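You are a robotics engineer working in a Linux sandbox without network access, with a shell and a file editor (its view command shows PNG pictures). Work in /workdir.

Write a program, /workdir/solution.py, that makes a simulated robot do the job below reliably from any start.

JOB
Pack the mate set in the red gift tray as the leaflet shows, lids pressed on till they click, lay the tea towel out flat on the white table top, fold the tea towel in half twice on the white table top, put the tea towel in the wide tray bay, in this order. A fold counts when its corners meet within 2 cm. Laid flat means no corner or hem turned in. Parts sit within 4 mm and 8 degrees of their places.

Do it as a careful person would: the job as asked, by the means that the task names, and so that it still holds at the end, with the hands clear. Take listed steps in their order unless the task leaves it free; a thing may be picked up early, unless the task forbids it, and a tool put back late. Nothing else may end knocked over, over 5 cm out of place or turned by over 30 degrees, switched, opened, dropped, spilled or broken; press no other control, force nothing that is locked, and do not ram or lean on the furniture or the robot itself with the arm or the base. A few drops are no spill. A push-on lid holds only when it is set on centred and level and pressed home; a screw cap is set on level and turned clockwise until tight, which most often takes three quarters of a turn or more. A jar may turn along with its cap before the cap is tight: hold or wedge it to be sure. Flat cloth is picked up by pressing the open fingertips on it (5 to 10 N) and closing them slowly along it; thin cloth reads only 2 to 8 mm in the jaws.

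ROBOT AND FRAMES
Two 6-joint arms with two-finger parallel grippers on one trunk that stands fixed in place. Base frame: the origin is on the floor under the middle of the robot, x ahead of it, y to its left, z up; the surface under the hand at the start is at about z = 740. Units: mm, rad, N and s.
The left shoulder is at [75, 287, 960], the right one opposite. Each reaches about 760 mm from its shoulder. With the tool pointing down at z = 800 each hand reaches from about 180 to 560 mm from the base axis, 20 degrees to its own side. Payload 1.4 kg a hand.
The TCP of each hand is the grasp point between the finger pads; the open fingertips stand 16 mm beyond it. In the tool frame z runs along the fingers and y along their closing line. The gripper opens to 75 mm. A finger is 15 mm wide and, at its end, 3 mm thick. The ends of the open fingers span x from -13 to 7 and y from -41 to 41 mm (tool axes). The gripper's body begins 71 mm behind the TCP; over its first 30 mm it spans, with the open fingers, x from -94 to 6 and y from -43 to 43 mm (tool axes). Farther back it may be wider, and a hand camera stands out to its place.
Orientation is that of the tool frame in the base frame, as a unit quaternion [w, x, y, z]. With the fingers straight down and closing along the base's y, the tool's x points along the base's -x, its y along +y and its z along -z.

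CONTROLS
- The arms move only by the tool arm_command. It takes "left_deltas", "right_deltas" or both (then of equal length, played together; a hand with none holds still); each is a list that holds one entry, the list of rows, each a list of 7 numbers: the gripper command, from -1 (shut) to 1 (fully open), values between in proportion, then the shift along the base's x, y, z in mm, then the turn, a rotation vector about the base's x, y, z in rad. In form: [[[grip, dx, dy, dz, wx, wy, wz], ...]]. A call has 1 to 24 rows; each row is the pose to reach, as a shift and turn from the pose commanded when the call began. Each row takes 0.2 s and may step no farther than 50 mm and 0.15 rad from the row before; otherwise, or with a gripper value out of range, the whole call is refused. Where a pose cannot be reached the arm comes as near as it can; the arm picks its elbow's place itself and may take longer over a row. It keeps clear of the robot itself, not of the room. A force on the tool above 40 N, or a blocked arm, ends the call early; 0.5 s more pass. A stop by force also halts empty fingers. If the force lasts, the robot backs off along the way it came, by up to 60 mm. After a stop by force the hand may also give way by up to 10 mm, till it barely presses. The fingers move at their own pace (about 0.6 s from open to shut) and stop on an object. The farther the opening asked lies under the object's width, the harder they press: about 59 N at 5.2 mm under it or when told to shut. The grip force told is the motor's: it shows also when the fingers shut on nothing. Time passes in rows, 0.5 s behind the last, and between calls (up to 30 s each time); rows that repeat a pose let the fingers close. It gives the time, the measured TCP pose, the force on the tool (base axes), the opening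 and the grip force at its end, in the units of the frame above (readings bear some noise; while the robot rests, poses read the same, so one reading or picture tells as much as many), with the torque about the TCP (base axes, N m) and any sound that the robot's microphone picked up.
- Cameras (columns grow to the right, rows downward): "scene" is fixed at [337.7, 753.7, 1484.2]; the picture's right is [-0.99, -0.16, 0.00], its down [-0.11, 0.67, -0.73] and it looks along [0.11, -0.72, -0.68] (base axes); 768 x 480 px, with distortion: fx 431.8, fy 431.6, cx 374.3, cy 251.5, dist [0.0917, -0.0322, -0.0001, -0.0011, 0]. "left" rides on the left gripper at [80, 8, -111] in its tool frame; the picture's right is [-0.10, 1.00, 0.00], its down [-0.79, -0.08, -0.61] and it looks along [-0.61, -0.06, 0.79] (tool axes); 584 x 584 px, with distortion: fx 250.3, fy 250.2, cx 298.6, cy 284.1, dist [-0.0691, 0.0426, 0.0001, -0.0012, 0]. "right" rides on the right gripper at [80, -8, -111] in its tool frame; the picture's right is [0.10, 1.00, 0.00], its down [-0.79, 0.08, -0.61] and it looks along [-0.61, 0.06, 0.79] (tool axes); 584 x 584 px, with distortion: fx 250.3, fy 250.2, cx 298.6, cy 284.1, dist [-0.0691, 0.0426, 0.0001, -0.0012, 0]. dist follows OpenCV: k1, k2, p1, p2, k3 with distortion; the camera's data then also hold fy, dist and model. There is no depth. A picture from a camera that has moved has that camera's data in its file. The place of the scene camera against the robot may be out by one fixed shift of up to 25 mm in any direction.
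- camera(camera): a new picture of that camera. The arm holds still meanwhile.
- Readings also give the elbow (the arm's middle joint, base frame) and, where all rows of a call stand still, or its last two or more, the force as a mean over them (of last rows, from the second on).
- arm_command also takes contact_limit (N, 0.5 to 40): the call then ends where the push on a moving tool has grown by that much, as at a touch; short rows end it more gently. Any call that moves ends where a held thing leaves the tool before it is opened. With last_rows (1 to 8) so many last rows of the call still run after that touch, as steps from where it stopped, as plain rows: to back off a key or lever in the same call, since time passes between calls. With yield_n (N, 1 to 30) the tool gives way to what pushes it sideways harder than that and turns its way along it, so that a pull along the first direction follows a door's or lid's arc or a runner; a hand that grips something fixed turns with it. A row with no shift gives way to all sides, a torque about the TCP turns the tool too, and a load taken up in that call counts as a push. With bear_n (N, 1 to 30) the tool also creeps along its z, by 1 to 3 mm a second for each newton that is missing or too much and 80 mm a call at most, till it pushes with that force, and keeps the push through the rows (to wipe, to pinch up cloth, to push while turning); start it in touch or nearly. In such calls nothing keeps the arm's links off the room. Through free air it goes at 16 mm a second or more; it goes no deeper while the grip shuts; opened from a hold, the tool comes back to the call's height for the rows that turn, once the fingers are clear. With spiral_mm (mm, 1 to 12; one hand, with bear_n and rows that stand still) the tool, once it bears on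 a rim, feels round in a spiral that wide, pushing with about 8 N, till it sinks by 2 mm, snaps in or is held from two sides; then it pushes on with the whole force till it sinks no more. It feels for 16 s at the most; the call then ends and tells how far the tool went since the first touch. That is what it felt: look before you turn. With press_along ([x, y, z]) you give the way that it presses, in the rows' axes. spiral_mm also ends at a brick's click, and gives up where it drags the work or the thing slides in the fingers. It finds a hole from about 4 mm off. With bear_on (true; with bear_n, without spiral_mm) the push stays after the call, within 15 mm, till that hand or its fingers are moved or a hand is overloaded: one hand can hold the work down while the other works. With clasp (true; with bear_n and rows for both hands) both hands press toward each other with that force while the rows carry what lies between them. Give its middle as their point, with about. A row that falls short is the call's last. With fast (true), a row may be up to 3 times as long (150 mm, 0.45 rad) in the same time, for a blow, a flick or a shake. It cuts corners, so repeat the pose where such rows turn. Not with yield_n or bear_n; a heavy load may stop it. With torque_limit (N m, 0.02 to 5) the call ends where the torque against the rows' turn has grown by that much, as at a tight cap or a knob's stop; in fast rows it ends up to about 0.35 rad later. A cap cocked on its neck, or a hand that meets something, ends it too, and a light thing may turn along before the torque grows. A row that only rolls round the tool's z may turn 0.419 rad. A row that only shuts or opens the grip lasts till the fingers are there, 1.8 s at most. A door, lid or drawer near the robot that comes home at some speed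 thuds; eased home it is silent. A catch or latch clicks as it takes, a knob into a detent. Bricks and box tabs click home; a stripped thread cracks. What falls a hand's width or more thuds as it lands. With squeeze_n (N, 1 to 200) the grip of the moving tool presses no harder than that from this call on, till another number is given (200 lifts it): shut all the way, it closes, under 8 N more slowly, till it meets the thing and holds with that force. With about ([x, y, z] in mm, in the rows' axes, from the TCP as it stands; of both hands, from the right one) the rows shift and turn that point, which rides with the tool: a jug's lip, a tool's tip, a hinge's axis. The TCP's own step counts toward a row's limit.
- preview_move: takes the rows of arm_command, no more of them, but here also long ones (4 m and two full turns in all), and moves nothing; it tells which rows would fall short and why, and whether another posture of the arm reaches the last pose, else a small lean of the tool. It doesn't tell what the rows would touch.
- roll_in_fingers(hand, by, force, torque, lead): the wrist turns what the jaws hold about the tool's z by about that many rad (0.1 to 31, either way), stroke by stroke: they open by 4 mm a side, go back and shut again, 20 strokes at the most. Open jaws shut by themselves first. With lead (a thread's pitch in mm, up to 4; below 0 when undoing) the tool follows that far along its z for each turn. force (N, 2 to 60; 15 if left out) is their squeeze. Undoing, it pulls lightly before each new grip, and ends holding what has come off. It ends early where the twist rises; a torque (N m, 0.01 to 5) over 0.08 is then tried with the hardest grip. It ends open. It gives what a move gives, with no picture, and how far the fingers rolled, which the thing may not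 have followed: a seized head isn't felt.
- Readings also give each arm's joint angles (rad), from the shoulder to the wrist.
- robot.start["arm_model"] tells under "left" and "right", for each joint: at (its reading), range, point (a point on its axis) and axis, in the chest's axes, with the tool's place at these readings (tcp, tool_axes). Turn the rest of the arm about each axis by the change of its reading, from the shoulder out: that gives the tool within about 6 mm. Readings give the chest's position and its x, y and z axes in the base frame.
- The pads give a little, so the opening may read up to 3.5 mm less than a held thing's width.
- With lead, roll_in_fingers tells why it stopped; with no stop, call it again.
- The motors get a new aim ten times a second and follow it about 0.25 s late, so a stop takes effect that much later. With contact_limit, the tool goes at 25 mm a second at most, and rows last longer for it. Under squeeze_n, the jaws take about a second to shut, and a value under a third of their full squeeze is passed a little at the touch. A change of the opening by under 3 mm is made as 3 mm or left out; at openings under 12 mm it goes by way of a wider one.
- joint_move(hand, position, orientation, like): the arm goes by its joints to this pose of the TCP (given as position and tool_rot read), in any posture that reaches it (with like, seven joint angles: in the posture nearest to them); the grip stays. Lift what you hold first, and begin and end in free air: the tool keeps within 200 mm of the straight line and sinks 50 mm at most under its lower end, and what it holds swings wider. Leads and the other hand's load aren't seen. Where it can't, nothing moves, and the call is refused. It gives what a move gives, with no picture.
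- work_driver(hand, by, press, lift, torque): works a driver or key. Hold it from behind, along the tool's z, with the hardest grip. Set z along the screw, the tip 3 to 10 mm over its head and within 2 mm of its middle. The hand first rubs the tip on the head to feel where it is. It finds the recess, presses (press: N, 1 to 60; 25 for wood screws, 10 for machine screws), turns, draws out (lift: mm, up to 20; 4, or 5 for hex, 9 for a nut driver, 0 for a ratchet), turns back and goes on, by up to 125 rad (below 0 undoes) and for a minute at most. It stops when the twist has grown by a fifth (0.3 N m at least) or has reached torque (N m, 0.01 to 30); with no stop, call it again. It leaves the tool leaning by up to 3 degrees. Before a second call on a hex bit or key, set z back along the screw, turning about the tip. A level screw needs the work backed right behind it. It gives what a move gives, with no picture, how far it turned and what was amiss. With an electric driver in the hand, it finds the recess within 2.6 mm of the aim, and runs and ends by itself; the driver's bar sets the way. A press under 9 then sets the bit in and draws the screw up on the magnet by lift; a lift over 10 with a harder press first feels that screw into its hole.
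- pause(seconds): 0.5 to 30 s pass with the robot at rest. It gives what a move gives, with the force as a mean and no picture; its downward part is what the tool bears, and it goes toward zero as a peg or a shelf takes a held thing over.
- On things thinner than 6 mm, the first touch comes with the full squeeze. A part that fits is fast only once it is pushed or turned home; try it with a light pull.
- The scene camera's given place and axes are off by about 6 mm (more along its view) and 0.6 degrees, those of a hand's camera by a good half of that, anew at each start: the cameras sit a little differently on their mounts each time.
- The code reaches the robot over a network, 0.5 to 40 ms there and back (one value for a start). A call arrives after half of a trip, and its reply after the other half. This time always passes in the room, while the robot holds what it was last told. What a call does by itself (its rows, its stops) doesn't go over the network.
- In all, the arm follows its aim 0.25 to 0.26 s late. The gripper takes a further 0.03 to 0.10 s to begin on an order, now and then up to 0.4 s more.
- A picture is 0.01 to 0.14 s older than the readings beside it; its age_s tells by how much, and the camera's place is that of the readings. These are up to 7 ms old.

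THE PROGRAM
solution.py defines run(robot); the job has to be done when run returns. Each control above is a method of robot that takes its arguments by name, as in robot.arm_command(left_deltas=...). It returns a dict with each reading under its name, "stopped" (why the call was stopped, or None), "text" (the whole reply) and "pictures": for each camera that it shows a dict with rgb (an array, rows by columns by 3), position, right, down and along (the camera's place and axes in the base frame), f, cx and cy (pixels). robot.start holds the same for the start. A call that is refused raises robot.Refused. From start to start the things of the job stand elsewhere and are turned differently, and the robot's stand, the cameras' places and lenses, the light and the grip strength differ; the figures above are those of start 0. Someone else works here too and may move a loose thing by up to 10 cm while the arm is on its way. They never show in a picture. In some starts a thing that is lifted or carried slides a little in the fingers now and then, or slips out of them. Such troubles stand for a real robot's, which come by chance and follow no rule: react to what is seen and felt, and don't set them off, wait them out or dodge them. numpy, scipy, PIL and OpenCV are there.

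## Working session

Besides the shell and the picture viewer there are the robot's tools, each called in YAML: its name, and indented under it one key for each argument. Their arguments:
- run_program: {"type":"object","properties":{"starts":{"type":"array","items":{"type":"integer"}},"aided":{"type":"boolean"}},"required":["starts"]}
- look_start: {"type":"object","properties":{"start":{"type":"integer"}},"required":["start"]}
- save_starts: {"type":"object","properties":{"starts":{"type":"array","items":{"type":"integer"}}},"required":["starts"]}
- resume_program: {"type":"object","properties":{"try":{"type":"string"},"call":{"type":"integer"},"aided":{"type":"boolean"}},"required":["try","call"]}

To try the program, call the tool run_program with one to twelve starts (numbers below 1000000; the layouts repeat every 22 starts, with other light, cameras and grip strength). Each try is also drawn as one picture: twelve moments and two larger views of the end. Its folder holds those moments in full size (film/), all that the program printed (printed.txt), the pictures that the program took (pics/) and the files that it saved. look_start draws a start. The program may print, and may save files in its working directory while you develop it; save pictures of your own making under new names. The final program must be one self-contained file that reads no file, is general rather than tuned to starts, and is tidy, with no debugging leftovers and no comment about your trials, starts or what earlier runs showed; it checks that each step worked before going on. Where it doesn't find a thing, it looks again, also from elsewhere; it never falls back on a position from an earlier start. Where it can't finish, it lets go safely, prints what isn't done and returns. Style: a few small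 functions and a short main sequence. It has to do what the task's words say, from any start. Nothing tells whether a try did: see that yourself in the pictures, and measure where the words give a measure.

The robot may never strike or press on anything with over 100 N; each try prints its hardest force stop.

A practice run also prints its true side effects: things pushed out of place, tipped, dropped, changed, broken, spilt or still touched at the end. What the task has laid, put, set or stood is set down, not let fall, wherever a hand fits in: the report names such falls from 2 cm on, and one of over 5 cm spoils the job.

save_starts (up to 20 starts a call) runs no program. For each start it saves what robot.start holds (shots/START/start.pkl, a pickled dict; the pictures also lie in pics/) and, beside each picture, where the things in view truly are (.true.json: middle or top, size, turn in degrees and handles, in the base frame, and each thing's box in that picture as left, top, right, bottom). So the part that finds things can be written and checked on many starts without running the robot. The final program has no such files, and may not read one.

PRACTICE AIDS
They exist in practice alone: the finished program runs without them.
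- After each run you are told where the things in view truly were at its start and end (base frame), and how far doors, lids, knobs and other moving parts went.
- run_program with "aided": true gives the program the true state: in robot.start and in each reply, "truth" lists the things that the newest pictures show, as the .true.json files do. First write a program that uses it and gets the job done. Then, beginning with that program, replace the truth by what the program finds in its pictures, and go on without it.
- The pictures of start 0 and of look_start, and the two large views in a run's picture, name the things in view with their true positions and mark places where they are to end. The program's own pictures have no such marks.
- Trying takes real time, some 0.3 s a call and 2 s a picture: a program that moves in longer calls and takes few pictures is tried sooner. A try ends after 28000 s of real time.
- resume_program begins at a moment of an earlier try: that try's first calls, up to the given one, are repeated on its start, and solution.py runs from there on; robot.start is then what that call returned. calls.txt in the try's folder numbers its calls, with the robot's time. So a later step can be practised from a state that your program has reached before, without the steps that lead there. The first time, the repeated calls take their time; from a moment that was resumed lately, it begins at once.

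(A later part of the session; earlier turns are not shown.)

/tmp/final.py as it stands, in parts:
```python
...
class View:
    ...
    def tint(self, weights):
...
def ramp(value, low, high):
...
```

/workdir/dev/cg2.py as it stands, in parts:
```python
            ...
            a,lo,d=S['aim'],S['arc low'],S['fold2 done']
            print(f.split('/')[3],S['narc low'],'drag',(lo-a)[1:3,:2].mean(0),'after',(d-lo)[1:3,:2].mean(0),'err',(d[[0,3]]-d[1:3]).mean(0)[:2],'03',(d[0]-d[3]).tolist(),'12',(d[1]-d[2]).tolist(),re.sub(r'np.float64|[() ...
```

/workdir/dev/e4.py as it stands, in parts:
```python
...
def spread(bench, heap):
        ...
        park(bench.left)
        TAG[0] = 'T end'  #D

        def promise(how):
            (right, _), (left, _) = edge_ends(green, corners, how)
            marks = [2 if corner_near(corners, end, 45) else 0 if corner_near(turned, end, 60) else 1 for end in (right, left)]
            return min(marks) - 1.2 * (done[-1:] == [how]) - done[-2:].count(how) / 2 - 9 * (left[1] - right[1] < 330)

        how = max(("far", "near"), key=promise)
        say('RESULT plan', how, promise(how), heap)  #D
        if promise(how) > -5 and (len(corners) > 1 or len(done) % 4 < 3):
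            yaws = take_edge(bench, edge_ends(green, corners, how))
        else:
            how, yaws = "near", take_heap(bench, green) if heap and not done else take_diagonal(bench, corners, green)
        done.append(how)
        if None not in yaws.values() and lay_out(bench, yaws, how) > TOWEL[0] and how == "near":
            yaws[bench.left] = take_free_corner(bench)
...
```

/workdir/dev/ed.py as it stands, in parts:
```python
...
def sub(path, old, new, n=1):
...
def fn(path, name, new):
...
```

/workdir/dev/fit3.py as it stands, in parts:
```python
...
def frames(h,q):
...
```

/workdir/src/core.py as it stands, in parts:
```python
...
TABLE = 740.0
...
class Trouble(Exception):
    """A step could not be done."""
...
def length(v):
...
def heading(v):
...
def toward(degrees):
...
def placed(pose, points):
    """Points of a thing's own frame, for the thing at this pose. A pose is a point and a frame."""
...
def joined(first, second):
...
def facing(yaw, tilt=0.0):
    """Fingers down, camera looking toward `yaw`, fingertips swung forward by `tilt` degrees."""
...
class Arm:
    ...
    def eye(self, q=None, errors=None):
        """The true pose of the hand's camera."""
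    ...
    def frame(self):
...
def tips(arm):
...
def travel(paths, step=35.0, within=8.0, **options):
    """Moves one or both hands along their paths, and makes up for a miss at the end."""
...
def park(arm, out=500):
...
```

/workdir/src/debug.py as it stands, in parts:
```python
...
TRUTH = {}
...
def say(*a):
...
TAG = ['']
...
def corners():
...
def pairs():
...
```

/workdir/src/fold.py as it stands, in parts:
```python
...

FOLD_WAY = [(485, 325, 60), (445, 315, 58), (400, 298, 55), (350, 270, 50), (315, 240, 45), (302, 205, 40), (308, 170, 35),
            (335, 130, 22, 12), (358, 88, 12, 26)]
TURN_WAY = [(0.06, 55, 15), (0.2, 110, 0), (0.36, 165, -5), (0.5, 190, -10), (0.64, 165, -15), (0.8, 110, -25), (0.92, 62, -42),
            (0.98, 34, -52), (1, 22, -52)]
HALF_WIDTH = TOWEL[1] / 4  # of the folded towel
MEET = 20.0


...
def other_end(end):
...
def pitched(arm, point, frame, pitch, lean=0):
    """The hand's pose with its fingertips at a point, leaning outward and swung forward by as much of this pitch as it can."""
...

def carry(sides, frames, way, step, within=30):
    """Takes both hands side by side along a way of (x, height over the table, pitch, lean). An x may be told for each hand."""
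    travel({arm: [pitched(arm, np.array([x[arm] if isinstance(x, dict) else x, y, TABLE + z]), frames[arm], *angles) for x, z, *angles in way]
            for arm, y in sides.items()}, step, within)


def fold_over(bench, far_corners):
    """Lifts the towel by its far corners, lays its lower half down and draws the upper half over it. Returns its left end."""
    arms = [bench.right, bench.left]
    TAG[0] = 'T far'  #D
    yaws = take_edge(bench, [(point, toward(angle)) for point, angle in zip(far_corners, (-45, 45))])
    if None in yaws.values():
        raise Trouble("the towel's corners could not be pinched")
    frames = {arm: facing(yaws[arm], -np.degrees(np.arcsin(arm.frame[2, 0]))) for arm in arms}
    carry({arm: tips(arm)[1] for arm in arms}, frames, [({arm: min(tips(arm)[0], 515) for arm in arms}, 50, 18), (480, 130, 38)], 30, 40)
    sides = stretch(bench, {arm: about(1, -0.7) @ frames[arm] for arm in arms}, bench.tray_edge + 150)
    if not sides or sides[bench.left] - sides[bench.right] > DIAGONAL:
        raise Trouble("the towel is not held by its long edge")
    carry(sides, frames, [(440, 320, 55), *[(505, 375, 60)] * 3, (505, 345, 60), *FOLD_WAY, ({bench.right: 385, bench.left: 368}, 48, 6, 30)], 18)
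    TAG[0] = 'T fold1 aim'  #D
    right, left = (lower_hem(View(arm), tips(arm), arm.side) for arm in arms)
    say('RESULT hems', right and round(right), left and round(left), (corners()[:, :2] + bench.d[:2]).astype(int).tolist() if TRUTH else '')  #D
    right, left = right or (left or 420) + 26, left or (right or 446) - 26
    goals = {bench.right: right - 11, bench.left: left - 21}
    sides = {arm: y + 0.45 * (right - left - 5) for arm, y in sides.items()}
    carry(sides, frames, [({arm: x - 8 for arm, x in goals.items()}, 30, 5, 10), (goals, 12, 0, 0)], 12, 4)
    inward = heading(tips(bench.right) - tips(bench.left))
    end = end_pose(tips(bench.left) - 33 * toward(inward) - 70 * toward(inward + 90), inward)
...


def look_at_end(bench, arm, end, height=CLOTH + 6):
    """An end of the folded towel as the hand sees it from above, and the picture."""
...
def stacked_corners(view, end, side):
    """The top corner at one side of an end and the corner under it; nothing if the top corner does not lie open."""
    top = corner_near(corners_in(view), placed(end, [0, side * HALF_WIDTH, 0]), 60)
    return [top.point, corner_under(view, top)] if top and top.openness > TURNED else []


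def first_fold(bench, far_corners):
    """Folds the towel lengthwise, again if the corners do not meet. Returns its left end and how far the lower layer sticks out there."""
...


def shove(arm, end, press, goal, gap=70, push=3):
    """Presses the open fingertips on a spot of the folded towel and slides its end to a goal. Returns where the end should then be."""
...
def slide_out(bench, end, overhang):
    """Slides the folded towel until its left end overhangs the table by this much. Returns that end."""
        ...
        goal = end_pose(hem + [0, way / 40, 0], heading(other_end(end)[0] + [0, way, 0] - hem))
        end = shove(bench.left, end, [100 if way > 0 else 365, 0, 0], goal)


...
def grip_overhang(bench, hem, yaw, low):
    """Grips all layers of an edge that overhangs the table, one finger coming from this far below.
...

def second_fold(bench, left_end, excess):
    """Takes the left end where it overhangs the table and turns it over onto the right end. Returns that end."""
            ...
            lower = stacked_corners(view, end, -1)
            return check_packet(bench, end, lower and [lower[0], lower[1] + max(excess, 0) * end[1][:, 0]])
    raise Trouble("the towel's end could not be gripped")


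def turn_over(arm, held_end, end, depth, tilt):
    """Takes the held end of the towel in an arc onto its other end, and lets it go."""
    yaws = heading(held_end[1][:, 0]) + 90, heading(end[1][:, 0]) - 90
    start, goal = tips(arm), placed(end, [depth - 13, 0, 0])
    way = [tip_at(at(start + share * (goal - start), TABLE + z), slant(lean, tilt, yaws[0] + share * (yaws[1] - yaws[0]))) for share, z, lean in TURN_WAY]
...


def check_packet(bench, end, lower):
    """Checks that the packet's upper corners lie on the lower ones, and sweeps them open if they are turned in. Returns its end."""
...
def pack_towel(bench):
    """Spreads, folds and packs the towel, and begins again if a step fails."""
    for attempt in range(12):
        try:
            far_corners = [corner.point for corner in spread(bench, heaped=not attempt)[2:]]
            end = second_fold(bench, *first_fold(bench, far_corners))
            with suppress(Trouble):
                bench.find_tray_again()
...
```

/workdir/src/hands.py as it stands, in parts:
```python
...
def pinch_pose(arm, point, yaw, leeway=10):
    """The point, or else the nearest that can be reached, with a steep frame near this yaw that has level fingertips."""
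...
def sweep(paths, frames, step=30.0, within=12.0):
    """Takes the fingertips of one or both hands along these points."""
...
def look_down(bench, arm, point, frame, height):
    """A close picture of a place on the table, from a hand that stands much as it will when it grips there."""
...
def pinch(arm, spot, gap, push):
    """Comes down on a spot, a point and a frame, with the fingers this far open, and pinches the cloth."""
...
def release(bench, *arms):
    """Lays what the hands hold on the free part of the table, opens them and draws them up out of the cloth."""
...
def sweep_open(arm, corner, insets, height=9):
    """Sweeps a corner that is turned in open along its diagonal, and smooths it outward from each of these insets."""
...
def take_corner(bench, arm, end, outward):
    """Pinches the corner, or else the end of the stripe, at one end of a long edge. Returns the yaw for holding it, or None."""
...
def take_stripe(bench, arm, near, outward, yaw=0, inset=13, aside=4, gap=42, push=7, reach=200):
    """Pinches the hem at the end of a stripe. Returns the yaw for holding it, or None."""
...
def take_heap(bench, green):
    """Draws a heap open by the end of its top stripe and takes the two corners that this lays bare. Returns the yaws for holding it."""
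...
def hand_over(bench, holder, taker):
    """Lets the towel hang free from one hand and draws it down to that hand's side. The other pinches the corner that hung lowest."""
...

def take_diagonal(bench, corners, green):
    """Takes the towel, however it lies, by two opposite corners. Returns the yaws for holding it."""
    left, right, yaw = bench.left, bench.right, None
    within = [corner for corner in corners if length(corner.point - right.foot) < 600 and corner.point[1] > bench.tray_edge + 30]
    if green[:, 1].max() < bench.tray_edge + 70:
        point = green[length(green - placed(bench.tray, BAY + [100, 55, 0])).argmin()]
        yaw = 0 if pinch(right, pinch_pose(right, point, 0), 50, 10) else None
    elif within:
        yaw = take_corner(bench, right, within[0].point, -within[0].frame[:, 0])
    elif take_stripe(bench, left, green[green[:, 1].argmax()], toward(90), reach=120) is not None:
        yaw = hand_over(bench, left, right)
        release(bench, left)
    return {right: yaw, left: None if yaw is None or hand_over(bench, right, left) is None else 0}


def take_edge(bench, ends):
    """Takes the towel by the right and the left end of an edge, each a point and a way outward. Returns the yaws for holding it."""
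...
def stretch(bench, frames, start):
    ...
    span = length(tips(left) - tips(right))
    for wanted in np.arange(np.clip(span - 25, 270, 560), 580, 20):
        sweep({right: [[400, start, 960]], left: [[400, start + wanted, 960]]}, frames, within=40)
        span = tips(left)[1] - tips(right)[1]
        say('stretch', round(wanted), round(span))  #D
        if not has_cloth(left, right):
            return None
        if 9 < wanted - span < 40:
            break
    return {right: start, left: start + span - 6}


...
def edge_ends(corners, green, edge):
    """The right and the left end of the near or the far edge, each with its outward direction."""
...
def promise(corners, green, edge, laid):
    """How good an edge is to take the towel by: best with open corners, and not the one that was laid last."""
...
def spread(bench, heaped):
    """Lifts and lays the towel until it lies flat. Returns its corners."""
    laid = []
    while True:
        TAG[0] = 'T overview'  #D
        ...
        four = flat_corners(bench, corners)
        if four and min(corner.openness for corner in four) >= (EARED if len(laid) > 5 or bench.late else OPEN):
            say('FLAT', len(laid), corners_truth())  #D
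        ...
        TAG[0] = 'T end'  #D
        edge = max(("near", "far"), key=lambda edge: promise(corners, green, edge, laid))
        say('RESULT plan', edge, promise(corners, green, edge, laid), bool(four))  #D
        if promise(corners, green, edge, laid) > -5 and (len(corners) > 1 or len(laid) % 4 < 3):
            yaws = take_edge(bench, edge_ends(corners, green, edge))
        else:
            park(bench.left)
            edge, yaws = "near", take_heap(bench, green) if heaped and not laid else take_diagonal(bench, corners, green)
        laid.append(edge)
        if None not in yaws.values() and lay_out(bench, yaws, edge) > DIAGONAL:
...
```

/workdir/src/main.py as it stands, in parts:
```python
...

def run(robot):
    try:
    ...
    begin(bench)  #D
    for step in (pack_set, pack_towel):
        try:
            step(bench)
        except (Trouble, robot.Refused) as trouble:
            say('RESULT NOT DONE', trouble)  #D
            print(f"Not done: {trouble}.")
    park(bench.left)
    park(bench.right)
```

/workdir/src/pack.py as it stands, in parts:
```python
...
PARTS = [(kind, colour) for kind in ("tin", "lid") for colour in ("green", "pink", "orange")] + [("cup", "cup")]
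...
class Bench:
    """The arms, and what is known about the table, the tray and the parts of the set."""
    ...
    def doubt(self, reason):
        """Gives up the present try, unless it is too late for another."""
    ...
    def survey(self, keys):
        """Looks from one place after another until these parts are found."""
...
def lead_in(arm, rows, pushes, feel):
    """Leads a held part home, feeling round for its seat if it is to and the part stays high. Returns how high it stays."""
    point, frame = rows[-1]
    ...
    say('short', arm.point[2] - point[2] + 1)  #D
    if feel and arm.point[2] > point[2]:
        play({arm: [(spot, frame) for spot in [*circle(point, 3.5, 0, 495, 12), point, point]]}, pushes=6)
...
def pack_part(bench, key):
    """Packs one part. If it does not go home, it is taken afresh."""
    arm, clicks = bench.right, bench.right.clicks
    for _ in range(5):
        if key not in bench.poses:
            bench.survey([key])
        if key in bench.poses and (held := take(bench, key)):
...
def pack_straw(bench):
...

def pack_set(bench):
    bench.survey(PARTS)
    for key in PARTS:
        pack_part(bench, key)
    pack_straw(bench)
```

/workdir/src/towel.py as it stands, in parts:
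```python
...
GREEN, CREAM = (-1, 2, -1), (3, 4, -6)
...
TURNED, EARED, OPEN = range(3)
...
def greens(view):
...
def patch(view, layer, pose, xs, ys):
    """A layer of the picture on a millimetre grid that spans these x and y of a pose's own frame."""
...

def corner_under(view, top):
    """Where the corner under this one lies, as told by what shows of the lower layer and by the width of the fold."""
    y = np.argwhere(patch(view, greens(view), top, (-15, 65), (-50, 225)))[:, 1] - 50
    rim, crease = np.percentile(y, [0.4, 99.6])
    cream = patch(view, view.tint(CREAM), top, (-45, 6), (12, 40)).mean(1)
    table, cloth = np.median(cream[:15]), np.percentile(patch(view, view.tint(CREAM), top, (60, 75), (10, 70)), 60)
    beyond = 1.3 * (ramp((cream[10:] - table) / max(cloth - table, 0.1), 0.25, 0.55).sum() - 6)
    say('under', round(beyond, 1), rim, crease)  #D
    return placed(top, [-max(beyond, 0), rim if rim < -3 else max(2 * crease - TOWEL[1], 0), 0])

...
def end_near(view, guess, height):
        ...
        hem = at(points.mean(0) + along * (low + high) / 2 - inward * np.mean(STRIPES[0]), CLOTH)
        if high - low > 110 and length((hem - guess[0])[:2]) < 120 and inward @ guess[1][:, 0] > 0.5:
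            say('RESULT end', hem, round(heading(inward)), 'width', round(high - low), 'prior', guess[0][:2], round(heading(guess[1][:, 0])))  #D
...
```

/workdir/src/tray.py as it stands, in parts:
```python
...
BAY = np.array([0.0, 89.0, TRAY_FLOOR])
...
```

View /workdir/v/a.png

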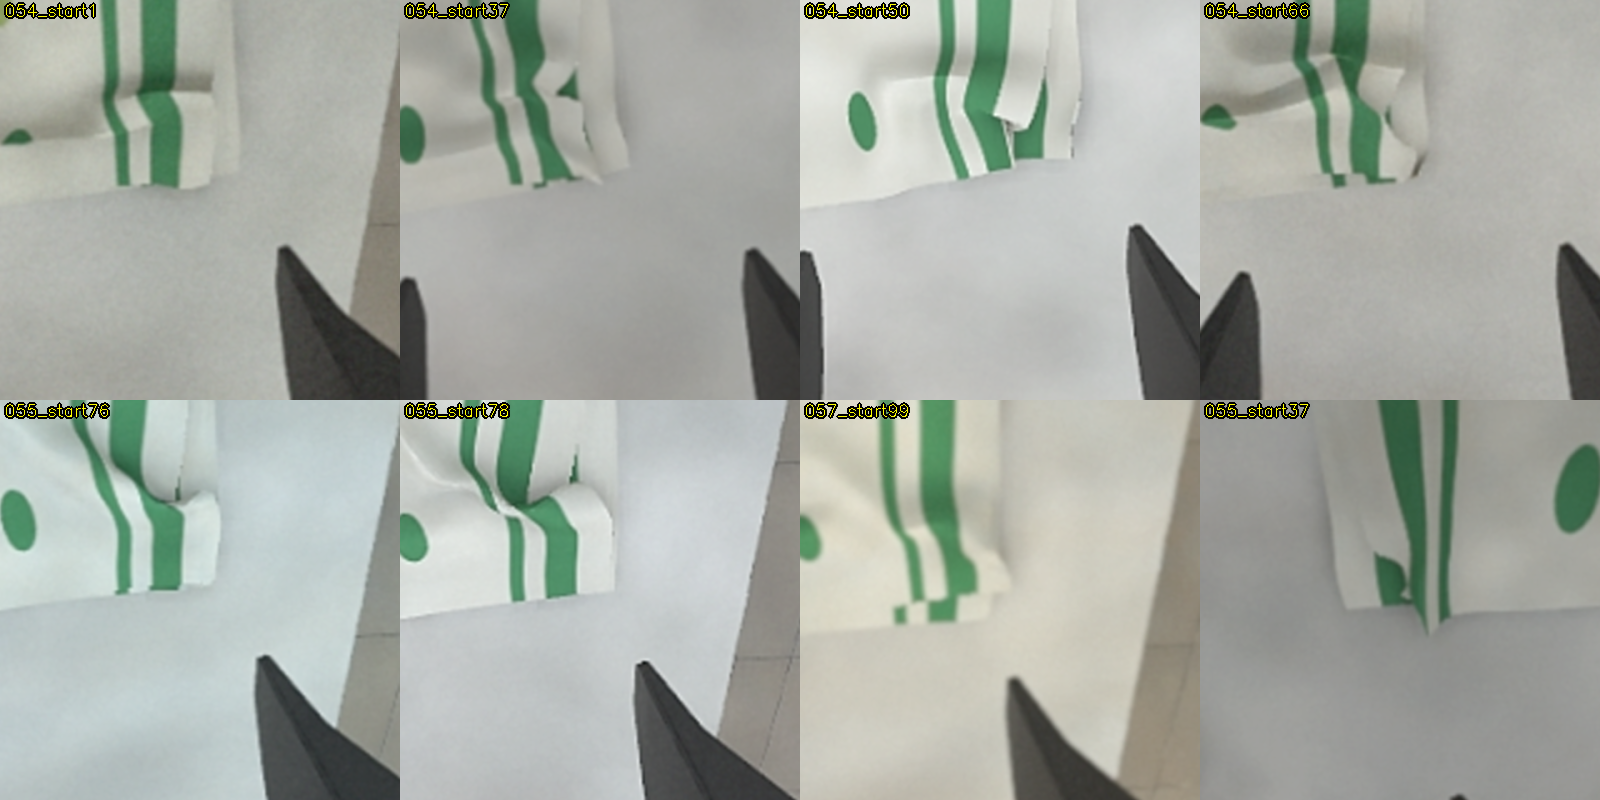

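```bash
cd /workdir; for f in runs/05[4-7]_start*/log.txt; do paste -d' ' <(grep "RESULT hems" $f | sed "s|^RESULT hems|$(echo $f | cut -c6-8,9,15-16)|; s/, /,/g") <(grep "RESULT fold1" $f | cut -c14- | sed 's/32:.*//'); done; awk '/T far/{p=1} p' runs/057_start99/log.txt | grep -m1 -B26 "fold1 aim" | cut -c1-150
```

```text
054_1/ 440 398 [[414,427],[407,21],[450,-2],[407,466]] [[0.0], [100.0]] 03:[4,-17,4] 12:[-2,-13,1] 
054_37 444 403 [[405,356],[406,-28],[453,-61],[411,407]] [[0.0], [100.0]] 03:[6,-14,8] 12:[-3,-6,7] 
054_39 439 437 [[406,371],[399,-19],[437,-78],[462,372]] [[5.0], [0.0]] 03:[-9,-6,-21] 12:[-8,46,1] 
054_50 444 396 [[415,421],[408,26],[444,-2],[413,457]] [[4.0], [100.0]] 03:[8,-33,-11] 12:[12,-5,4] 
054_66 437 411 [[420,381],[408,-23],[440,-63],[419,402]] [[0.0], [100.0]] 03:[3,-5,-2] 12:[7,2,2] 
054_76 449 412 [[412,384],[406,-27],[452,-59],[422,410]] [[0.0], [2.0]] 03:[3,-9,3] 12:[1,-2,4] 
054_78 449 424 [[406,389],[406,-17],[450,-58],[435,408]] [[0.0], [11.0]] 03:[1,-7,4] 12:[0,-1,3] 
054_8/ 447 443 [[406,370],[406,-21],[449,-78],[461,385]] [[14.0], [8.0]] 03:[-14,7,1] 12:[6,12,2] 
055_1/ 453 401 [[389,422],[405,25],[455,-7],[414,460]] [[6.0], [5.0]] 03:[2,2,1] 12:[12,6,2] 
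055_11 434 431 [[385,470],[410,76],[434,27],[439,496]] [[8.0], [7.0]] 03:[-8,8,1] 12:[14,9,2] 
055_16 449 419 [[379,374],[397,-18],[459,-53],[431,414]] [[6.0], [10.0]] 03:[-6,-5,1] 12:[-10,-4,1] 
055_31 461 423 [[381,395],[399,-3],[465,-27],[433,441]] [[5.0], [5.0]] 03:[-4,0,0] 12:[-2,2,2] 
055_37 440 400 [[389,369],[406,-40],[444,-64],[401,394]] [[4.0]] 03:[11,-7,-5] 12:[-8,27,2] 
055_39 456 422 [[388,371],[403,-24],[460,-63],[441,402]] [[7.0], [1.0]] 03:[-9,3,3] 12:[5,6,2] 
055_50 442 407 [[403,421],[402,28],[441,-14],[428,459]] [[4.0], [1.0]] 03:[13,-11,0] 12:[3,-7,3] 
055_73 455 415 [[401,450],[404,78],[457,45],[437,515]] [[5.0], [0.0]] 03:[-1,0,4] 12:[8,3,3] 
055_76 452 406 [[394,361],[403,-26],[454,-59],[412,405]] [[5.0]] 03:[-4,1,3] 12:[5,4,6] 
055_78 437 392 [[393,368],[403,-25],[443,-51],[401,418]] [[0.0]] 03:[-3,-4,2] 12:[6,1,4] 
055_8/ 453 423 [[397,344],[405,-34],[453,-69],[432,397]] [[0.0], [11.0]] 03:[0,-7,-5] 12:[2,-9,5] 
057_88 448 415 [[388,345],[405,-24],[453,-74],[431,396]] [[15.0], [9.0]] 03:[-10,9,7] 12:[-6,30,1] 
057_89 453 412 [[389,407],[391,27],[452,-17],[421,455]] [[6.0], [0.0]] 03:[1,0,1] 12:[-8,21,2] 
057_90 467 410 [[381,407],[392,7],[471,-16],[406,448]] [[12.0], [6.0]] 03:[0,5,0] 12:[-8,8,7] 
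057_91 466 422 [[389,345],[402,-39],[473,-59],[414,399]] [[8.0], [5.0]] 03:[-3,5,2] 12:[4,7,3] 
057_92 450 449 [[382,446],[401,72],[450,26],[454,492]] [[0.0], [4.0]] 03:[-1,-6,2] 12:[-1,-6,4] 
057_93 451 430 [[386,412],[406,15],[454,-18],[441,448]] [[1.0], [4.0]] 03:[2,-3,1] 12:[4,0,3] 
057_94 455 397 [[395,420],[405,19],[451,-16],[417,451]] [[13.0], [0.0]] 03:[0,3,0] 12:[12,12,3] 
057_95 453 411 [[401,444],[398,69],[458,48],[431,508]] [[0.0], [4.0]] 03:[-1,-4,3] 12:[-2,-4,4] 
057_98 444 421 [[391,367],[408,-28],[449,-63],[432,393]] [[0.0], [0.0]] 03:[-6,-4,2] 12:[1,-3,4] 
057_98 445 403 [[395,359],[401,-35],[449,-57],[404,407]] [[1.0], [0.0]] 03:[13,-3,0] 12:[3,-2,4] 
057_99 447 417 [[373,452],[408,74],[451,28],[432,498]] [[14.0]] 03:[-16,12,4] 12:[12,12,3] 
  t499.4 r1179 r n5 [542.6   0.8 770.3] e [-1.6  1.8 -1.1] [0.1 0.3 0. ] F [-0.6 -0.7 -0.4] op 2.9  
held [(2.9, 6.5)]
  t501.1 r1185 l n6 [500.  422.3 884.1] e [ 3.   1.3 -1.2] [ 0.1  0.3 -0.1] F [-2.4 -0.4 -0.4] op 74.9  
PIC 110 left T far [[607, 414, 744], [567, -21, 741], [213, -11, 742], [263, 456, 742]] 0.97 766.0
take_end left True [592.1 394.2 744. ] 0 -9 44
  t502.8 r1192 l n5 [537.2 380.6 777.5] e [-1.8  0.8  0.5] [ 0.  -0.   0.3] F [2.9 0.6 0.7] op 12.7  
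  t505.9 r1201 l n13 [592.  394.3 759.5] e [-0.8  1.8  0.2] [ 0.2  0.5 -0.3] F [ 0.1 -0.9  7.1] op 43.7  
floor [2.2]
  t514.1 r1228 l n14 [592.  394.3 759.6] e [ 0.3 -4.7 -0.1] [-0.6  0.3 -0.3] F [-4.1 -1.8  9.4] op 3.4  
  t515.6 r1234 l n5 [592.  394.3 771.6] e [-0.4 -6.2 -1.4] [-1.6  0.8 -0.6] F [-1.  -1.9 -1.1] op 2.1  
held [(2.1, 57.1)]
  t517.9 r1242 r n9 [468.3   2.4 883. ] e [1.  5.1 3.8] [ 0.7 -0.2  0.8] F [ 1.3  2.9 -2. ] op 2.9  
  t517.9 r1242 l n9 [469.3 387.6 883.8] e [ 1.4 -1.8 -2.2] [-0.4  0.2 -1.3] F [ 3.  -0.5 -0.4] op 2.1  
  t519.7 r1248 r n6 [387.8  75.7 972.5] e [-1.6 -2.5 -4.7] [-0.6  0.4  0. ] F [ 0.9  0.2 -1.8] op 2.9  
  t519.7 r1248 l n6 [388.8 428.3 973.4] e [ 0.6 -0.1 -0.5] [0.  0.2 0.7] F [ 1.  -1.3 -3.7] op 2.1  
stretch 353 355
  t520.6 r1251 r n2 [387.8  75.7 972.5] e [0.5 0.7 1.8] [ 0.1  0.1 -0.1] F [-0.6 -1.9 -0.6] op 2.9  
  t520.6 r1251 l n2 [388.8 448.3 973.4] e [-1.5 -0.4 -2.1] [-0.1 -0.   0. ] F [-1.  -2.5 -0.9] op 2.1  
stretch 373 372
  t521.5 r1254 r n2 [387.8  75.7 972.5] e [0.3 3.8 3.7] [ 1.1 -0.4  0.1] F [1.2 3.  0.4] op 2.9  
  t521.5 r1254 l n2 [388.8 468.3 973.4] e [ 0.4 -6.3 -1.1] [-1.3  0.1 -1.3] F [-2.9 -2.9 -2.4] op 2.1  
stretch 393 382
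  t527.0 r1269 r n46 [ 372.7   75.7 1040.3] e [ 0.2  0.8 -3.6] [-0.3  0.3  0.5] F [ 1.2  3.7 -0.2] op 2.9  
  t527.0 r1269 l n46 [ 373.5  451.4 1041.4] e [1.4 5.  4.9] [ 0.5 -0.5  0.9] F [ 1.5 -0.3 -1.6] op 2.1  
  t532.0 r1287 r n46 [382.   67.1 802.9] e [-1.5  1.1  2.4] [-0.6 -0.2  0.1] F [-2.  -1.2  0.6] op 2.9  
  t532.0 r1287 l n46 [366.2 460.1 803. ] e [-3.9  1.6  2.8] [0.8 0.6 0. ] F [-1.9 -1.8  1. ] op 2.1  
PIC 111 right T fold1 aim [[377, 449, 789], [412, 71, 772], [455, 25, 741], [436, 495, 741]] 0.51 804.0
```

```bash
cd /workdir; for f in runs/05[5-7]_start*/log.txt; do awk -v n=$(echo $f | cut -c6-8,9,15-16) '/^under/{u=u" |"$2" "$3" "$4} /RESULT hems/{u=""} /RESULT fold2/{sub(/RESULT fold2/,""); print n,u,$0; u=""} /RESULT judged/{print "      ",$0}' $f; done | sed 's/np.float64//g; s/\([0-9]\.[0-9]\)[0-9]*/\1/g' | cut -c1-200; for r in 055 057; do ls -ld --time-style=full-iso runs/${r}_start*/log.txt | awk '{print $7}' | cut -c1-8 | tr '\n' ' '; echo; done; cat runs/057_start88/calls.txt | tail -2; ls runs/057_start88
```

```text
055_1/  |4.7 0.0 174.0 |-3.4 4.2 175.0 |5.9 -1.0 172.0 |10.6 2.0 175.0  [(6.0), (12.0), (18.0)] 03:[3,-4,0] 12:[13,5,3] 32:[11,15,9] max 21 769.0
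055_11  |8.5 -3.0 169.0 |0.6 -7.0 167.0 |10.4 -2.0 171.0 |10.2 3.0 177.0  [(10.0), (14.0), (19.0)] 03:[-4,-9,-1] 12:[14,10,0] 32:[14,-6,5] max 26 768.0
055_37  |1.9 13.0 174.0 |-2.0 -8.0 168.0  [[], (8.0), (8.0)] 03:[21,7,-2] 12:[-5,26,2] 32:[-7,2,2] max 27 773.0
055_39  |7.2 -3.0 168.0 |1.1 1.0 173.0 |8.2 -3.0 168.0 |8.4 2.0 178.0  [(8.0), (14.0), (14.0)] 03:[1,-9,0] 12:[5,6,0] 32:[8,4,5] max 13 760.0
055_50  |-0.6 -4.0 160.0 |0.8 4.0 172.0 |-1.2 -3.5 171.0 |6.5 -11.0 162.0  [(4.0), (13.0), (14.0)] 03:[12,4,-1] 12:[3,-7,4] 32:[-7,3,8] max 15 769.0
055_73  |4.8 -2.0 153.0 |-2.4 -2.0 171.0 |3.6 -1.0 171.0 |8.9 -1.0 172.0  [(4.0), (9.0), (9.0)] 03:[-3,-8,-3] 12:[7,3,1] 32:[7,5,4] max 9 765.0
055_76  |5.0 -1.0 147.0 |4.9 0.0 172.0 |1.3 -2.0 169.0  [(5.0), (1.0), (7.0)] 03:[7,-2,-8] 12:[6,4,4] 32:[0,11,14] max 18 766.0
055_78  |0.0 -2.0 154.0 |0.0 -3.0 168.0 |0.4 -13.0 166.0  [(0.0), (13.0), (15.0)] 03:[17,3,-3] 12:[6,1,1] 32:[2,-12,6] max 21 771.0
055_8/  |0.4 -3.0 130.9 |9.9 5.0 175.0 |-0.9 -3.2 170.0 |-3.5 -3.0 176.0  [(3.0), (7.0), (8.0)] 03:[2,3,0] 12:[3,-9,3] 32:[4,-8,4] max 10 762.0
057_88  |14.9 -2.0 145.0 |-2.4 -9.0 160.0 |15.6 -1.0 171.0 |11.7 2.0 180.0  [(16.0), (19.0), (19.0)] 03:[-4,-13,-2] 12:[-6,29,1] 32:[17,8,3] max 39 764.0
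       RESULT judged 3 20
057_89  |5.9 -3.0 152.0 |-1.7 -2.0 169.0 |5.3 -3.0 168.0 |4.9 0.0 175.0  [(5.0), (7.0), (15.0)] 03:[2,-6,-4] 12:[-8,21,1] 32:[11,16,14] max 25 768.0
       RESULT judged 0 15
057_90  |12.4 3.0 147.0 |-0.3 -6.0 167.0 |12.5 5.0 172.1 |11.4 4.0 179.0  [(12.0), (17.0), (18.0)] 03:[0,-9,2] 12:[-7,7,4] 32:[3,16,6] max 17 760.0
       RESULT judged 2 17
057_91  |8.1 -3.0 127.0 |-1.4 -4.7 168.7 |5.2 0.0 172.0 |3.1 3.0 184.0  [(5.0), (23.0), (23.0)] 03:[2,-7,-3] 12:[5,6,1] 32:[5,3,3] max 10 763.0
       RESULT judged 4 23
057_93  |0.7 -2.0 167.0 |-0.0 -4.0 170.0 |1.6 0.0 175.0 |2.1 2.0 178.0  [(5.0), (11.0), (11.0)] 03:[1,0,-1] 12:[3,1,1] 32:[4,-2,7] max 8 759.0
       RESULT judged 5 11
057_95  |-0.1 -2.0 148.0 |3.7 -2.0 171.0 |-0.0 -2.0 171.0 |4.7 -3.0 171.0  [(4.0), (5.0), (7.0)] 03:[-6,2,-3] 12:[-1,-4,2] 32:[1,3,6] max 10 756.0
       RESULT judged 0 7
057_98  |1.3 0.0 149.0 |-0.5 -3.0 164.0 |-0.2 0.0 169.0 |-0.9 -7.0 163.0  [(0.0), (7.0), (8.0)] 03:[14,0,-1] 12:[3,-1,3] 32:[-8,-5,9] max 14 766.0
       RESULT judged 2 8
057_99  |14.2 -2.0 155.0 |13.9 0.0 171.0 |2.8 -1.0 172.0  [(14.0), (3.0), (14.0)] 03:[0,-11,-6] 12:[12,13,0] 32:[10,6,7] max 18 768.0
       RESULT judged 12 15
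12:19:51 12:24:34 12:23:57 12:23:21 12:22:43 12:15:42 12:22:15 12:22:23 12:17:52 12:23:26 12:19:30 12:24:06 
13:23:30 13:38:30 13:29:16 13:34:39 13:34:36 13:33:37 13:29:56 13:20:31 13:30:08 13:31:25 13:34:21 13:25:31 
459 670.7 s arm_command
460 672.8 s arm_command
calls.txt
film
film.png
log.pkl
log.txt
pics
printed.txt
solution.py
```

```bash
cd /workdir; cp src/fold.py src/fold_v12.py; cp src/hands.py src/hands_v12.py; cp src/pack.py src/pack_v12.py; cp src/towel.py src/towel_v12.py; cp src/main.py src/main_v12.py; cat src/x36.py src/x34.py; sed -n 1,30p src/core.py; cd dev; cat > e70.py <<'E'
from ed import *
# lids
sub('pack','''    if feel and arm.point[2] > point[2]:''','''    if feel and arm.point[2] > point[2] - 2.2:''')
sub('pack','''feeling round for its seat if it is to and the part stays high.''','''feeling round for its seat if it is to and the part does not clearly sink in.''')
sub('pack','''    arm, clicks = bench.right, bench.right.clicks
''','''    arm, clicks = bench.right, bench.right.clicks
    if key[0] == "lid" and ("tin", key[1]) not in bench.packed:
        raise Trouble(f"the {key[1]} lid has no tin to go on")
''')
sub('pack','''

def pack_set(bench):
    bench.survey(PARTS)
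    for key in PARTS:
        pack_part(bench, key)
    pack_straw(bench)
''','')
sub('main','''def run(robot):''','''def do(step, *arguments):
    """Runs one step of the job, and tells if it cannot be finished."""
    try:
        step(*arguments)
    except (Trouble, arguments[0].right.robot.Refused) as trouble:
        say('RESULT NOT DONE', trouble)  #D
        print(f"Not done: {trouble}.")


def run(robot):''')
sub('main','''def do(step, *arguments):
    """Runs one step of the job, and tells if it cannot be finished."""
    try:
        step(*arguments)
    except (Trouble, arguments[0].right.robot.Refused) as trouble:
''','''def do(step, bench, *arguments):
    """Runs one step of the job, and tells if it cannot be finished."""
    try:
        step(bench, *arguments)
    except (Trouble, bench.right.robot.Refused) as trouble:
''')
sub('main','''    for step in (pack_set, pack_towel):
        try:
            step(bench)
        except (Trouble, robot.Refused) as trouble:
            say('RESULT NOT DONE', trouble)  #D
            print(f"Not done: {trouble}.")
''','''    do(Bench.survey, bench, PARTS)
    for key in PARTS:
        do(pack_part, bench, key)
    do(pack_straw, bench)
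    do(pack_towel, bench)
''')
# spreading
sub('hands','''    for wanted in np.arange(np.clip(span - 25, 270, 560), 580, 20):
        sweep({right: [[400, start, 960]], left: [[400, start + wanted, 960]]}, frames, within=40)
        span = tips(left)[1] - tips(right)[1]
''','''    for count, wanted in enumerate(np.arange(np.clip(span - 25, 240, 560), 580, 20)):
        sweep({right: [[400, start, 960]], left: [[400, start + wanted, 960]]}, frames, within=40)
        before, span = span, tips(left)[1] - tips(right)[1]
''')
sub('hands','''        if 9 < wanted - span < 40:
''','''        if wanted - span > 9 and (wanted - span < 40 or count and span < before + 12):
''')
sub('hands','''        yaw = take_corner(bench, right, within[0].point, -within[0].frame[:, 0])
    elif take_stripe(''','''        yaw = take_corner(bench, right, within[0].point, -within[0].frame[:, 0])
    if yaw is None and green[:, 1].max() >= bench.tray_edge + 70:
        park(right)
    if yaw is None and take_stripe(''')
fn('hands','take_diagonal','''def take_diagonal(bench, corners, green):
    """Takes the towel, however it lies, by two opposite corners. Returns the yaws for holding it."""
    left, right, yaw = bench.left, bench.right, None
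    within = [corner for corner in corners if length(corner.point - right.foot) < 600 and corner.point[1] > bench.tray_edge + 30]
    if green[:, 1].max() < bench.tray_edge + 70:
        point = green[length(green - placed(bench.tray, BAY + [100, 55, 0])).argmin()]
        yaw = 0 if pinch(right, pinch_pose(right, point, 0), 50, 10) else None
    elif not within or (yaw := take_corner(bench, right, within[0].point, -within[0].frame[:, 0])) is None:
        park(right)
        if take_stripe(bench, left, green[green[:, 1].argmax()], toward(90), reach=120) is not None:
            yaw = hand_over(bench, left, right)
            release(bench, left)
    return {right: yaw, left: None if yaw is None or hand_over(bench, right, left) is None else 0}
''')
sub('hands','''    laid = []
    while True:''','''    laid, missed = [], False
    while True:''')
sub('hands','len(laid) > 5 or','len(laid) > 10 or')
sub('hands','max(("near", "far"), key','max(("far", "near"), key')
sub('hands','''        if promise(corners, green, edge, laid) > -5 and (len(corners) > 1 or len(laid) % 4 < 3):
            yaws = take_edge(bench, edge_ends(corners, green, edge))
        else:
            park(bench.left)
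            edge, yaws = "near", take_heap(bench, green) if heaped and not laid else take_diagonal(bench, corners, green)
''','''        afresh = missed or len(laid) % 7 == 6 or len(laid) % 7 == 3 and len(corners) < 2
        if promise(corners, green, edge, laid) > -5 and not afresh:
            yaws = take_edge(bench, edge_ends(corners, green, edge))
            missed = None in yaws.values()
        else:
            park(bench.left)
            edge, missed = "near", False
            yaws = take_heap(bench, green) if heaped and not laid else take_diagonal(bench, corners, green)
''')
# seeing
fn('towel','corner_under','''def corner_under(view, top):
    """Where the corner under this one lies, as told by what shows of the lower layer."""
    rim = np.percentile(np.argwhere(patch(view, greens(view), top, (-15, 65), (-50, 150)))[:, 1] - 50, 0.5)
    cream = patch(view, view.tint(CREAM), top, (-45, 6), (12, 40)).mean(1)
    table, cloth = np.median(cream[:15]), np.percentile(patch(view, view.tint(CREAM), top, (60, 75), (10, 70)), 60)
    beyond = 1.3 * (ramp((cream[10:] - table) / max(cloth - table, 0.1), 0.25, 0.55).sum() - 6)
    say('under', round(beyond, 1), rim)  #D
    return placed(top, [-max(beyond, 0), rim * (rim < -3), 0])
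''')
sub('towel','(hem - guess[0])[:2]) < 120','(hem - guess[0])[:2]) < 200')
# folding
sub('fold','''FOLD_WAY = [(485, 325, 60), (445, 315, 58), (400, 298, 55), (350, 270, 50), (315, 240, 45), (302, 205, 40), (308, 170, 35),
            (335, 130, 22, 12), (358, 88, 12, 26)]
''','''FOLD_WAY = [((440, 440), 320, 55), *[((505, 505), 375, 60)] * 3, ((505, 510), 345, 60), ((485, 499), 325, 60), ((445, 459), 315, 58),
            ((400, 414), 298, 55), ((350, 364), 270, 50), ((315, 325), 240, 45), ((302, 302), 205, 40), ((308, 308), 170, 35),
            ((335, 335), 130, 22, 12), ((358, 358), 88, 12, 26), ((385, 368), 48, 6, 30)]
''')
sub('fold','MEET = 20.0\n','GRIP_ASIDE = 14.0  # the end is gripped this much nearer to its loose corners than to its crease\n')
fn('fold','carry','''def carry(sides, frames, way, step, within=30):
    """Takes both hands side by side along a way of ((the right hand's x, the left hand's x), height over the table, pitch, lean)."""
    travel({arm: [pitched(arm, np.array([xs[arm.side > 0], y, TABLE + z]), frames[arm], *angles) for xs, z, *angles in way]
            for arm, y in sides.items()}, step, within)
''')
sub('fold','''[({arm: min(tips(arm)[0], 515) for arm in arms}, 50, 18), (480, 130, 38)]''','''[([min(tips(arm)[0], 515) for arm in arms], 50, 18), ((480, 480), 130, 38)]''')
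sub('fold','''[(440, 320, 55), *[(505, 375, 60)] * 3, (505, 345, 60), *FOLD_WAY, ({bench.right: 385, bench.left: 368}, 48, 6, 30)]''','FOLD_WAY')
sub('fold','''(left or 420) + 26, left or (right or 446) - 26
    goals = {bench.right: right - 11, bench.left: left - 21}
''','''(left or 428) + 20, left or (right or 448) - 20
''')
sub('fold','''[({arm: x - 8 for arm, x in goals.items()}, 30, 5, 10), (goals, 12, 0, 0)]''','''[((right - 19, left - 27), 30, 5, 10), ((right - 11, left - 19), 12, 0, 0)]''')
sub('fold','top.openness > TURNED','top.openness == OPEN')
fn('fold','first_fold','''def first_fold(bench, far_corners, allowed):
    """Folds the towel lengthwise and checks its corners. Returns its left end and how far the lower layer sticks out there."""
    end, seen = fold_over(bench, far_corners), []
    TAG[0] = 'T fold1 check'  #D
    for side, guess in ((-1, other_end(end)), (1, end)):
        end, view = look_at_end(bench, bench.left, guess)
        seen += [pair] if (pair := stacked_corners(view, end, side)) else []
    say('RESULT fold1', [pdist(pair).round().tolist() for pair in seen], pairs())  #D
    if len(seen) < 2 or max(length(top - under) for top, under in seen) > allowed - 2:
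        bench.doubt("the corners of the first fold do not meet")
    return end, sum((top - under) @ end[1][:, 0] for top, under in seen)
''')
sub('fold','''        end = shove(bench.left, end, [100 if way > 0 else 365, 0, 0], goal)''','''        end = shove(bench.left, end, [100 if way > 0 else 365, 0, 0], goal, push=3 + 2 * (attempt > 0 and abs(way) > 40))''')
fn('fold','second_fold','''def second_fold(bench, left_end, excess, allowed):
    """Takes the left end where it overhangs the table and turns it over onto the right end. Returns that end."""
    arm = bench.left
    for _ in range(3):
        left_end = slide_out(bench, left_end, 18.5 - 0.25 * excess)
        TAG[0] = 'T aim'  #D
        end, view = look_at_end(bench, arm, other_end(left_end))
        if grip := grip_overhang(bench, placed(left_end, [0, GRIP_ASIDE, 0]), heading(left_end[1][:, 0]) + 90, 27):
            turn_over(arm, left_end, end, grip[0] + 0.8 * excess, grip[1])
            top, under = stacked_corners(view, end, -1) or [placed(end, [0, -HALF_WIDTH, 0])] * 2
            return check_packet(bench, end, [top, under + max(excess, 0) * end[1][:, 0]], allowed)
    raise Trouble("the towel's end could not be gripped")
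''')
sub('fold','placed(end, [depth - 13, 0, 0])','placed(end, [depth - 14, 2 - GRIP_ASIDE, 0])')
fn('fold','check_packet','''def check_packet(bench, end, lower, allowed):
    """Checks that the packet's upper corners lie on the lower ones, and sweeps them open if they are turned in. Returns its end."""
    TAG[0] = 'T fold2 done'  #D
    if not any(stacked_corners(look_down(bench, bench.left, placed(end, spot), facing(0), 210), end, -1) for spot in ([20, 0, 0], [40, -50, 0])):
        say('RESULT fold2 sweep', pairs())  #D
        sweep_open(bench.left, joined(end, ([0, -HALF_WIDTH, 0], np.eye(3))), (100, 57), 21)
    seen, view = look_at_end(bench, bench.left, end)
    upper = stacked_corners(view, seen, -1)
    say('RESULT fold2', [pair and pdist(pair).max().round() for pair in (lower, upper, lower + upper if upper else [])], pairs(), TRUTH and TRUTH['tea towel']['top_z'])  #D
    overshoot = max((end[0] - seen[0]) @ end[1][:, 0], 0)
    lower = [point + 0.3 * overshoot * end[1][:, 0] for point in lower]  # a grip that takes too much cloth draws the lower half back
    say('RESULT judged', round(overshoot), upper and round(pdist(upper + lower).max()))  #D
    if not upper or pdist(upper + lower).max() > allowed:
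        bench.doubt("the corners of the second fold do not meet")
    return seen
''')
sub('fold','''    """Spreads, folds and packs the towel, and begins again if a step fails."""
    for attempt in range(12):
''','''    """Spreads, folds and packs the towel, and begins again if a step fails.

    The first tries allow the corners less than their 20 mm, since the pictures do not show all layers."""
    for attempt in range(16):
        allowed = min(14.5 + attempt / 2, 20)
''')
sub('fold','second_fold(bench, *first_fold(bench, far_corners))','second_fold(bench, *first_fold(bench, far_corners, allowed), allowed)')
E
python3 e70.py; cat ed.py | head -20; git diff --no-index --stat ../src/hands_v12.py ../src/hands.py 2>/dev/null | tail -1
```

```text
PATIENCE = 780
STOP = 1000
class Stop(Exception): pass
_note = note
def note(reply, *a):
    _note(reply, *a)
    if reply['time_s'] > STOP: raise Stop()
PATIENCE = 5000
STOP = 560
MEET = 40
class Stop(Exception): pass
_note = note
def note(reply, *a):
    _note(reply, *a)
    if reply['time_s'] > STOP: raise Stop()
_towel_view = towel_view
def pack_set(b):
    V['high'] = 1.2 if start_no() % 2 else 1.0
def towel_view(b, *a):
    view = _towel_view(b, *a)
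    for name, r, h in (('green tin lid', 48, 22), ('green yerba tin', 48, 58)):
        if name in TRUTH:
            view.hide(np.array([TRUTH[name]['centre'] + b.d + [x, y, z] for x in (-r, r) for y in (-r, r) for z in (-h, h)]))
    return view
"""Packs the mate set in the gift tray, then spreads, folds and packs the tea towel."""
from collections import namedtuple
from contextlib import suppress
from itertools import product

import cv2
import numpy as np
from scipy.cluster.hierarchy import fclusterdata
from scipy.interpolate import CubicSpline
from scipy.ndimage import map_coordinates
from scipy.optimize import least_squares
from scipy.spatial.distance import cdist, pdist
from scipy.spatial.transform import Rotation

TABLE = 740.0
UP = np.array([0.0, 0.0, 1.0])
DOWN = np.diag([-1.0, 1.0, -1.0])


class Trouble(Exception):
    """A step could not be done."""


# ---------------------------------------------------------------- geometry

def turn(rotvec):
    return cv2.Rodrigues(np.asarray(rotvec, float))[0]


def turn_vector(matrix):
import re,os
os.chdir('/workdir/src')
def P(p): return p if p.endswith('.py') else p+'.py'
def sub(path, old, new, n=1):
    path=P(path);s=open(path).read(); assert s.count(old)>=1,(path,old[:60]); open(path,'w').write(s.replace(old,new) if n==0 else s.replace(old,new,n))
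def fn(path, name, new):
    path=P(path);s=open(path).read(); m=re.search(rf'^def {name}\(.*?\n(?=\n\n\S|\Z)', s, re.S|re.M); assert m,name
    open(path,'w').write(s[:m.start()]+new.lstrip('\n')+s[m.end()+(0 if new else 2):])
```

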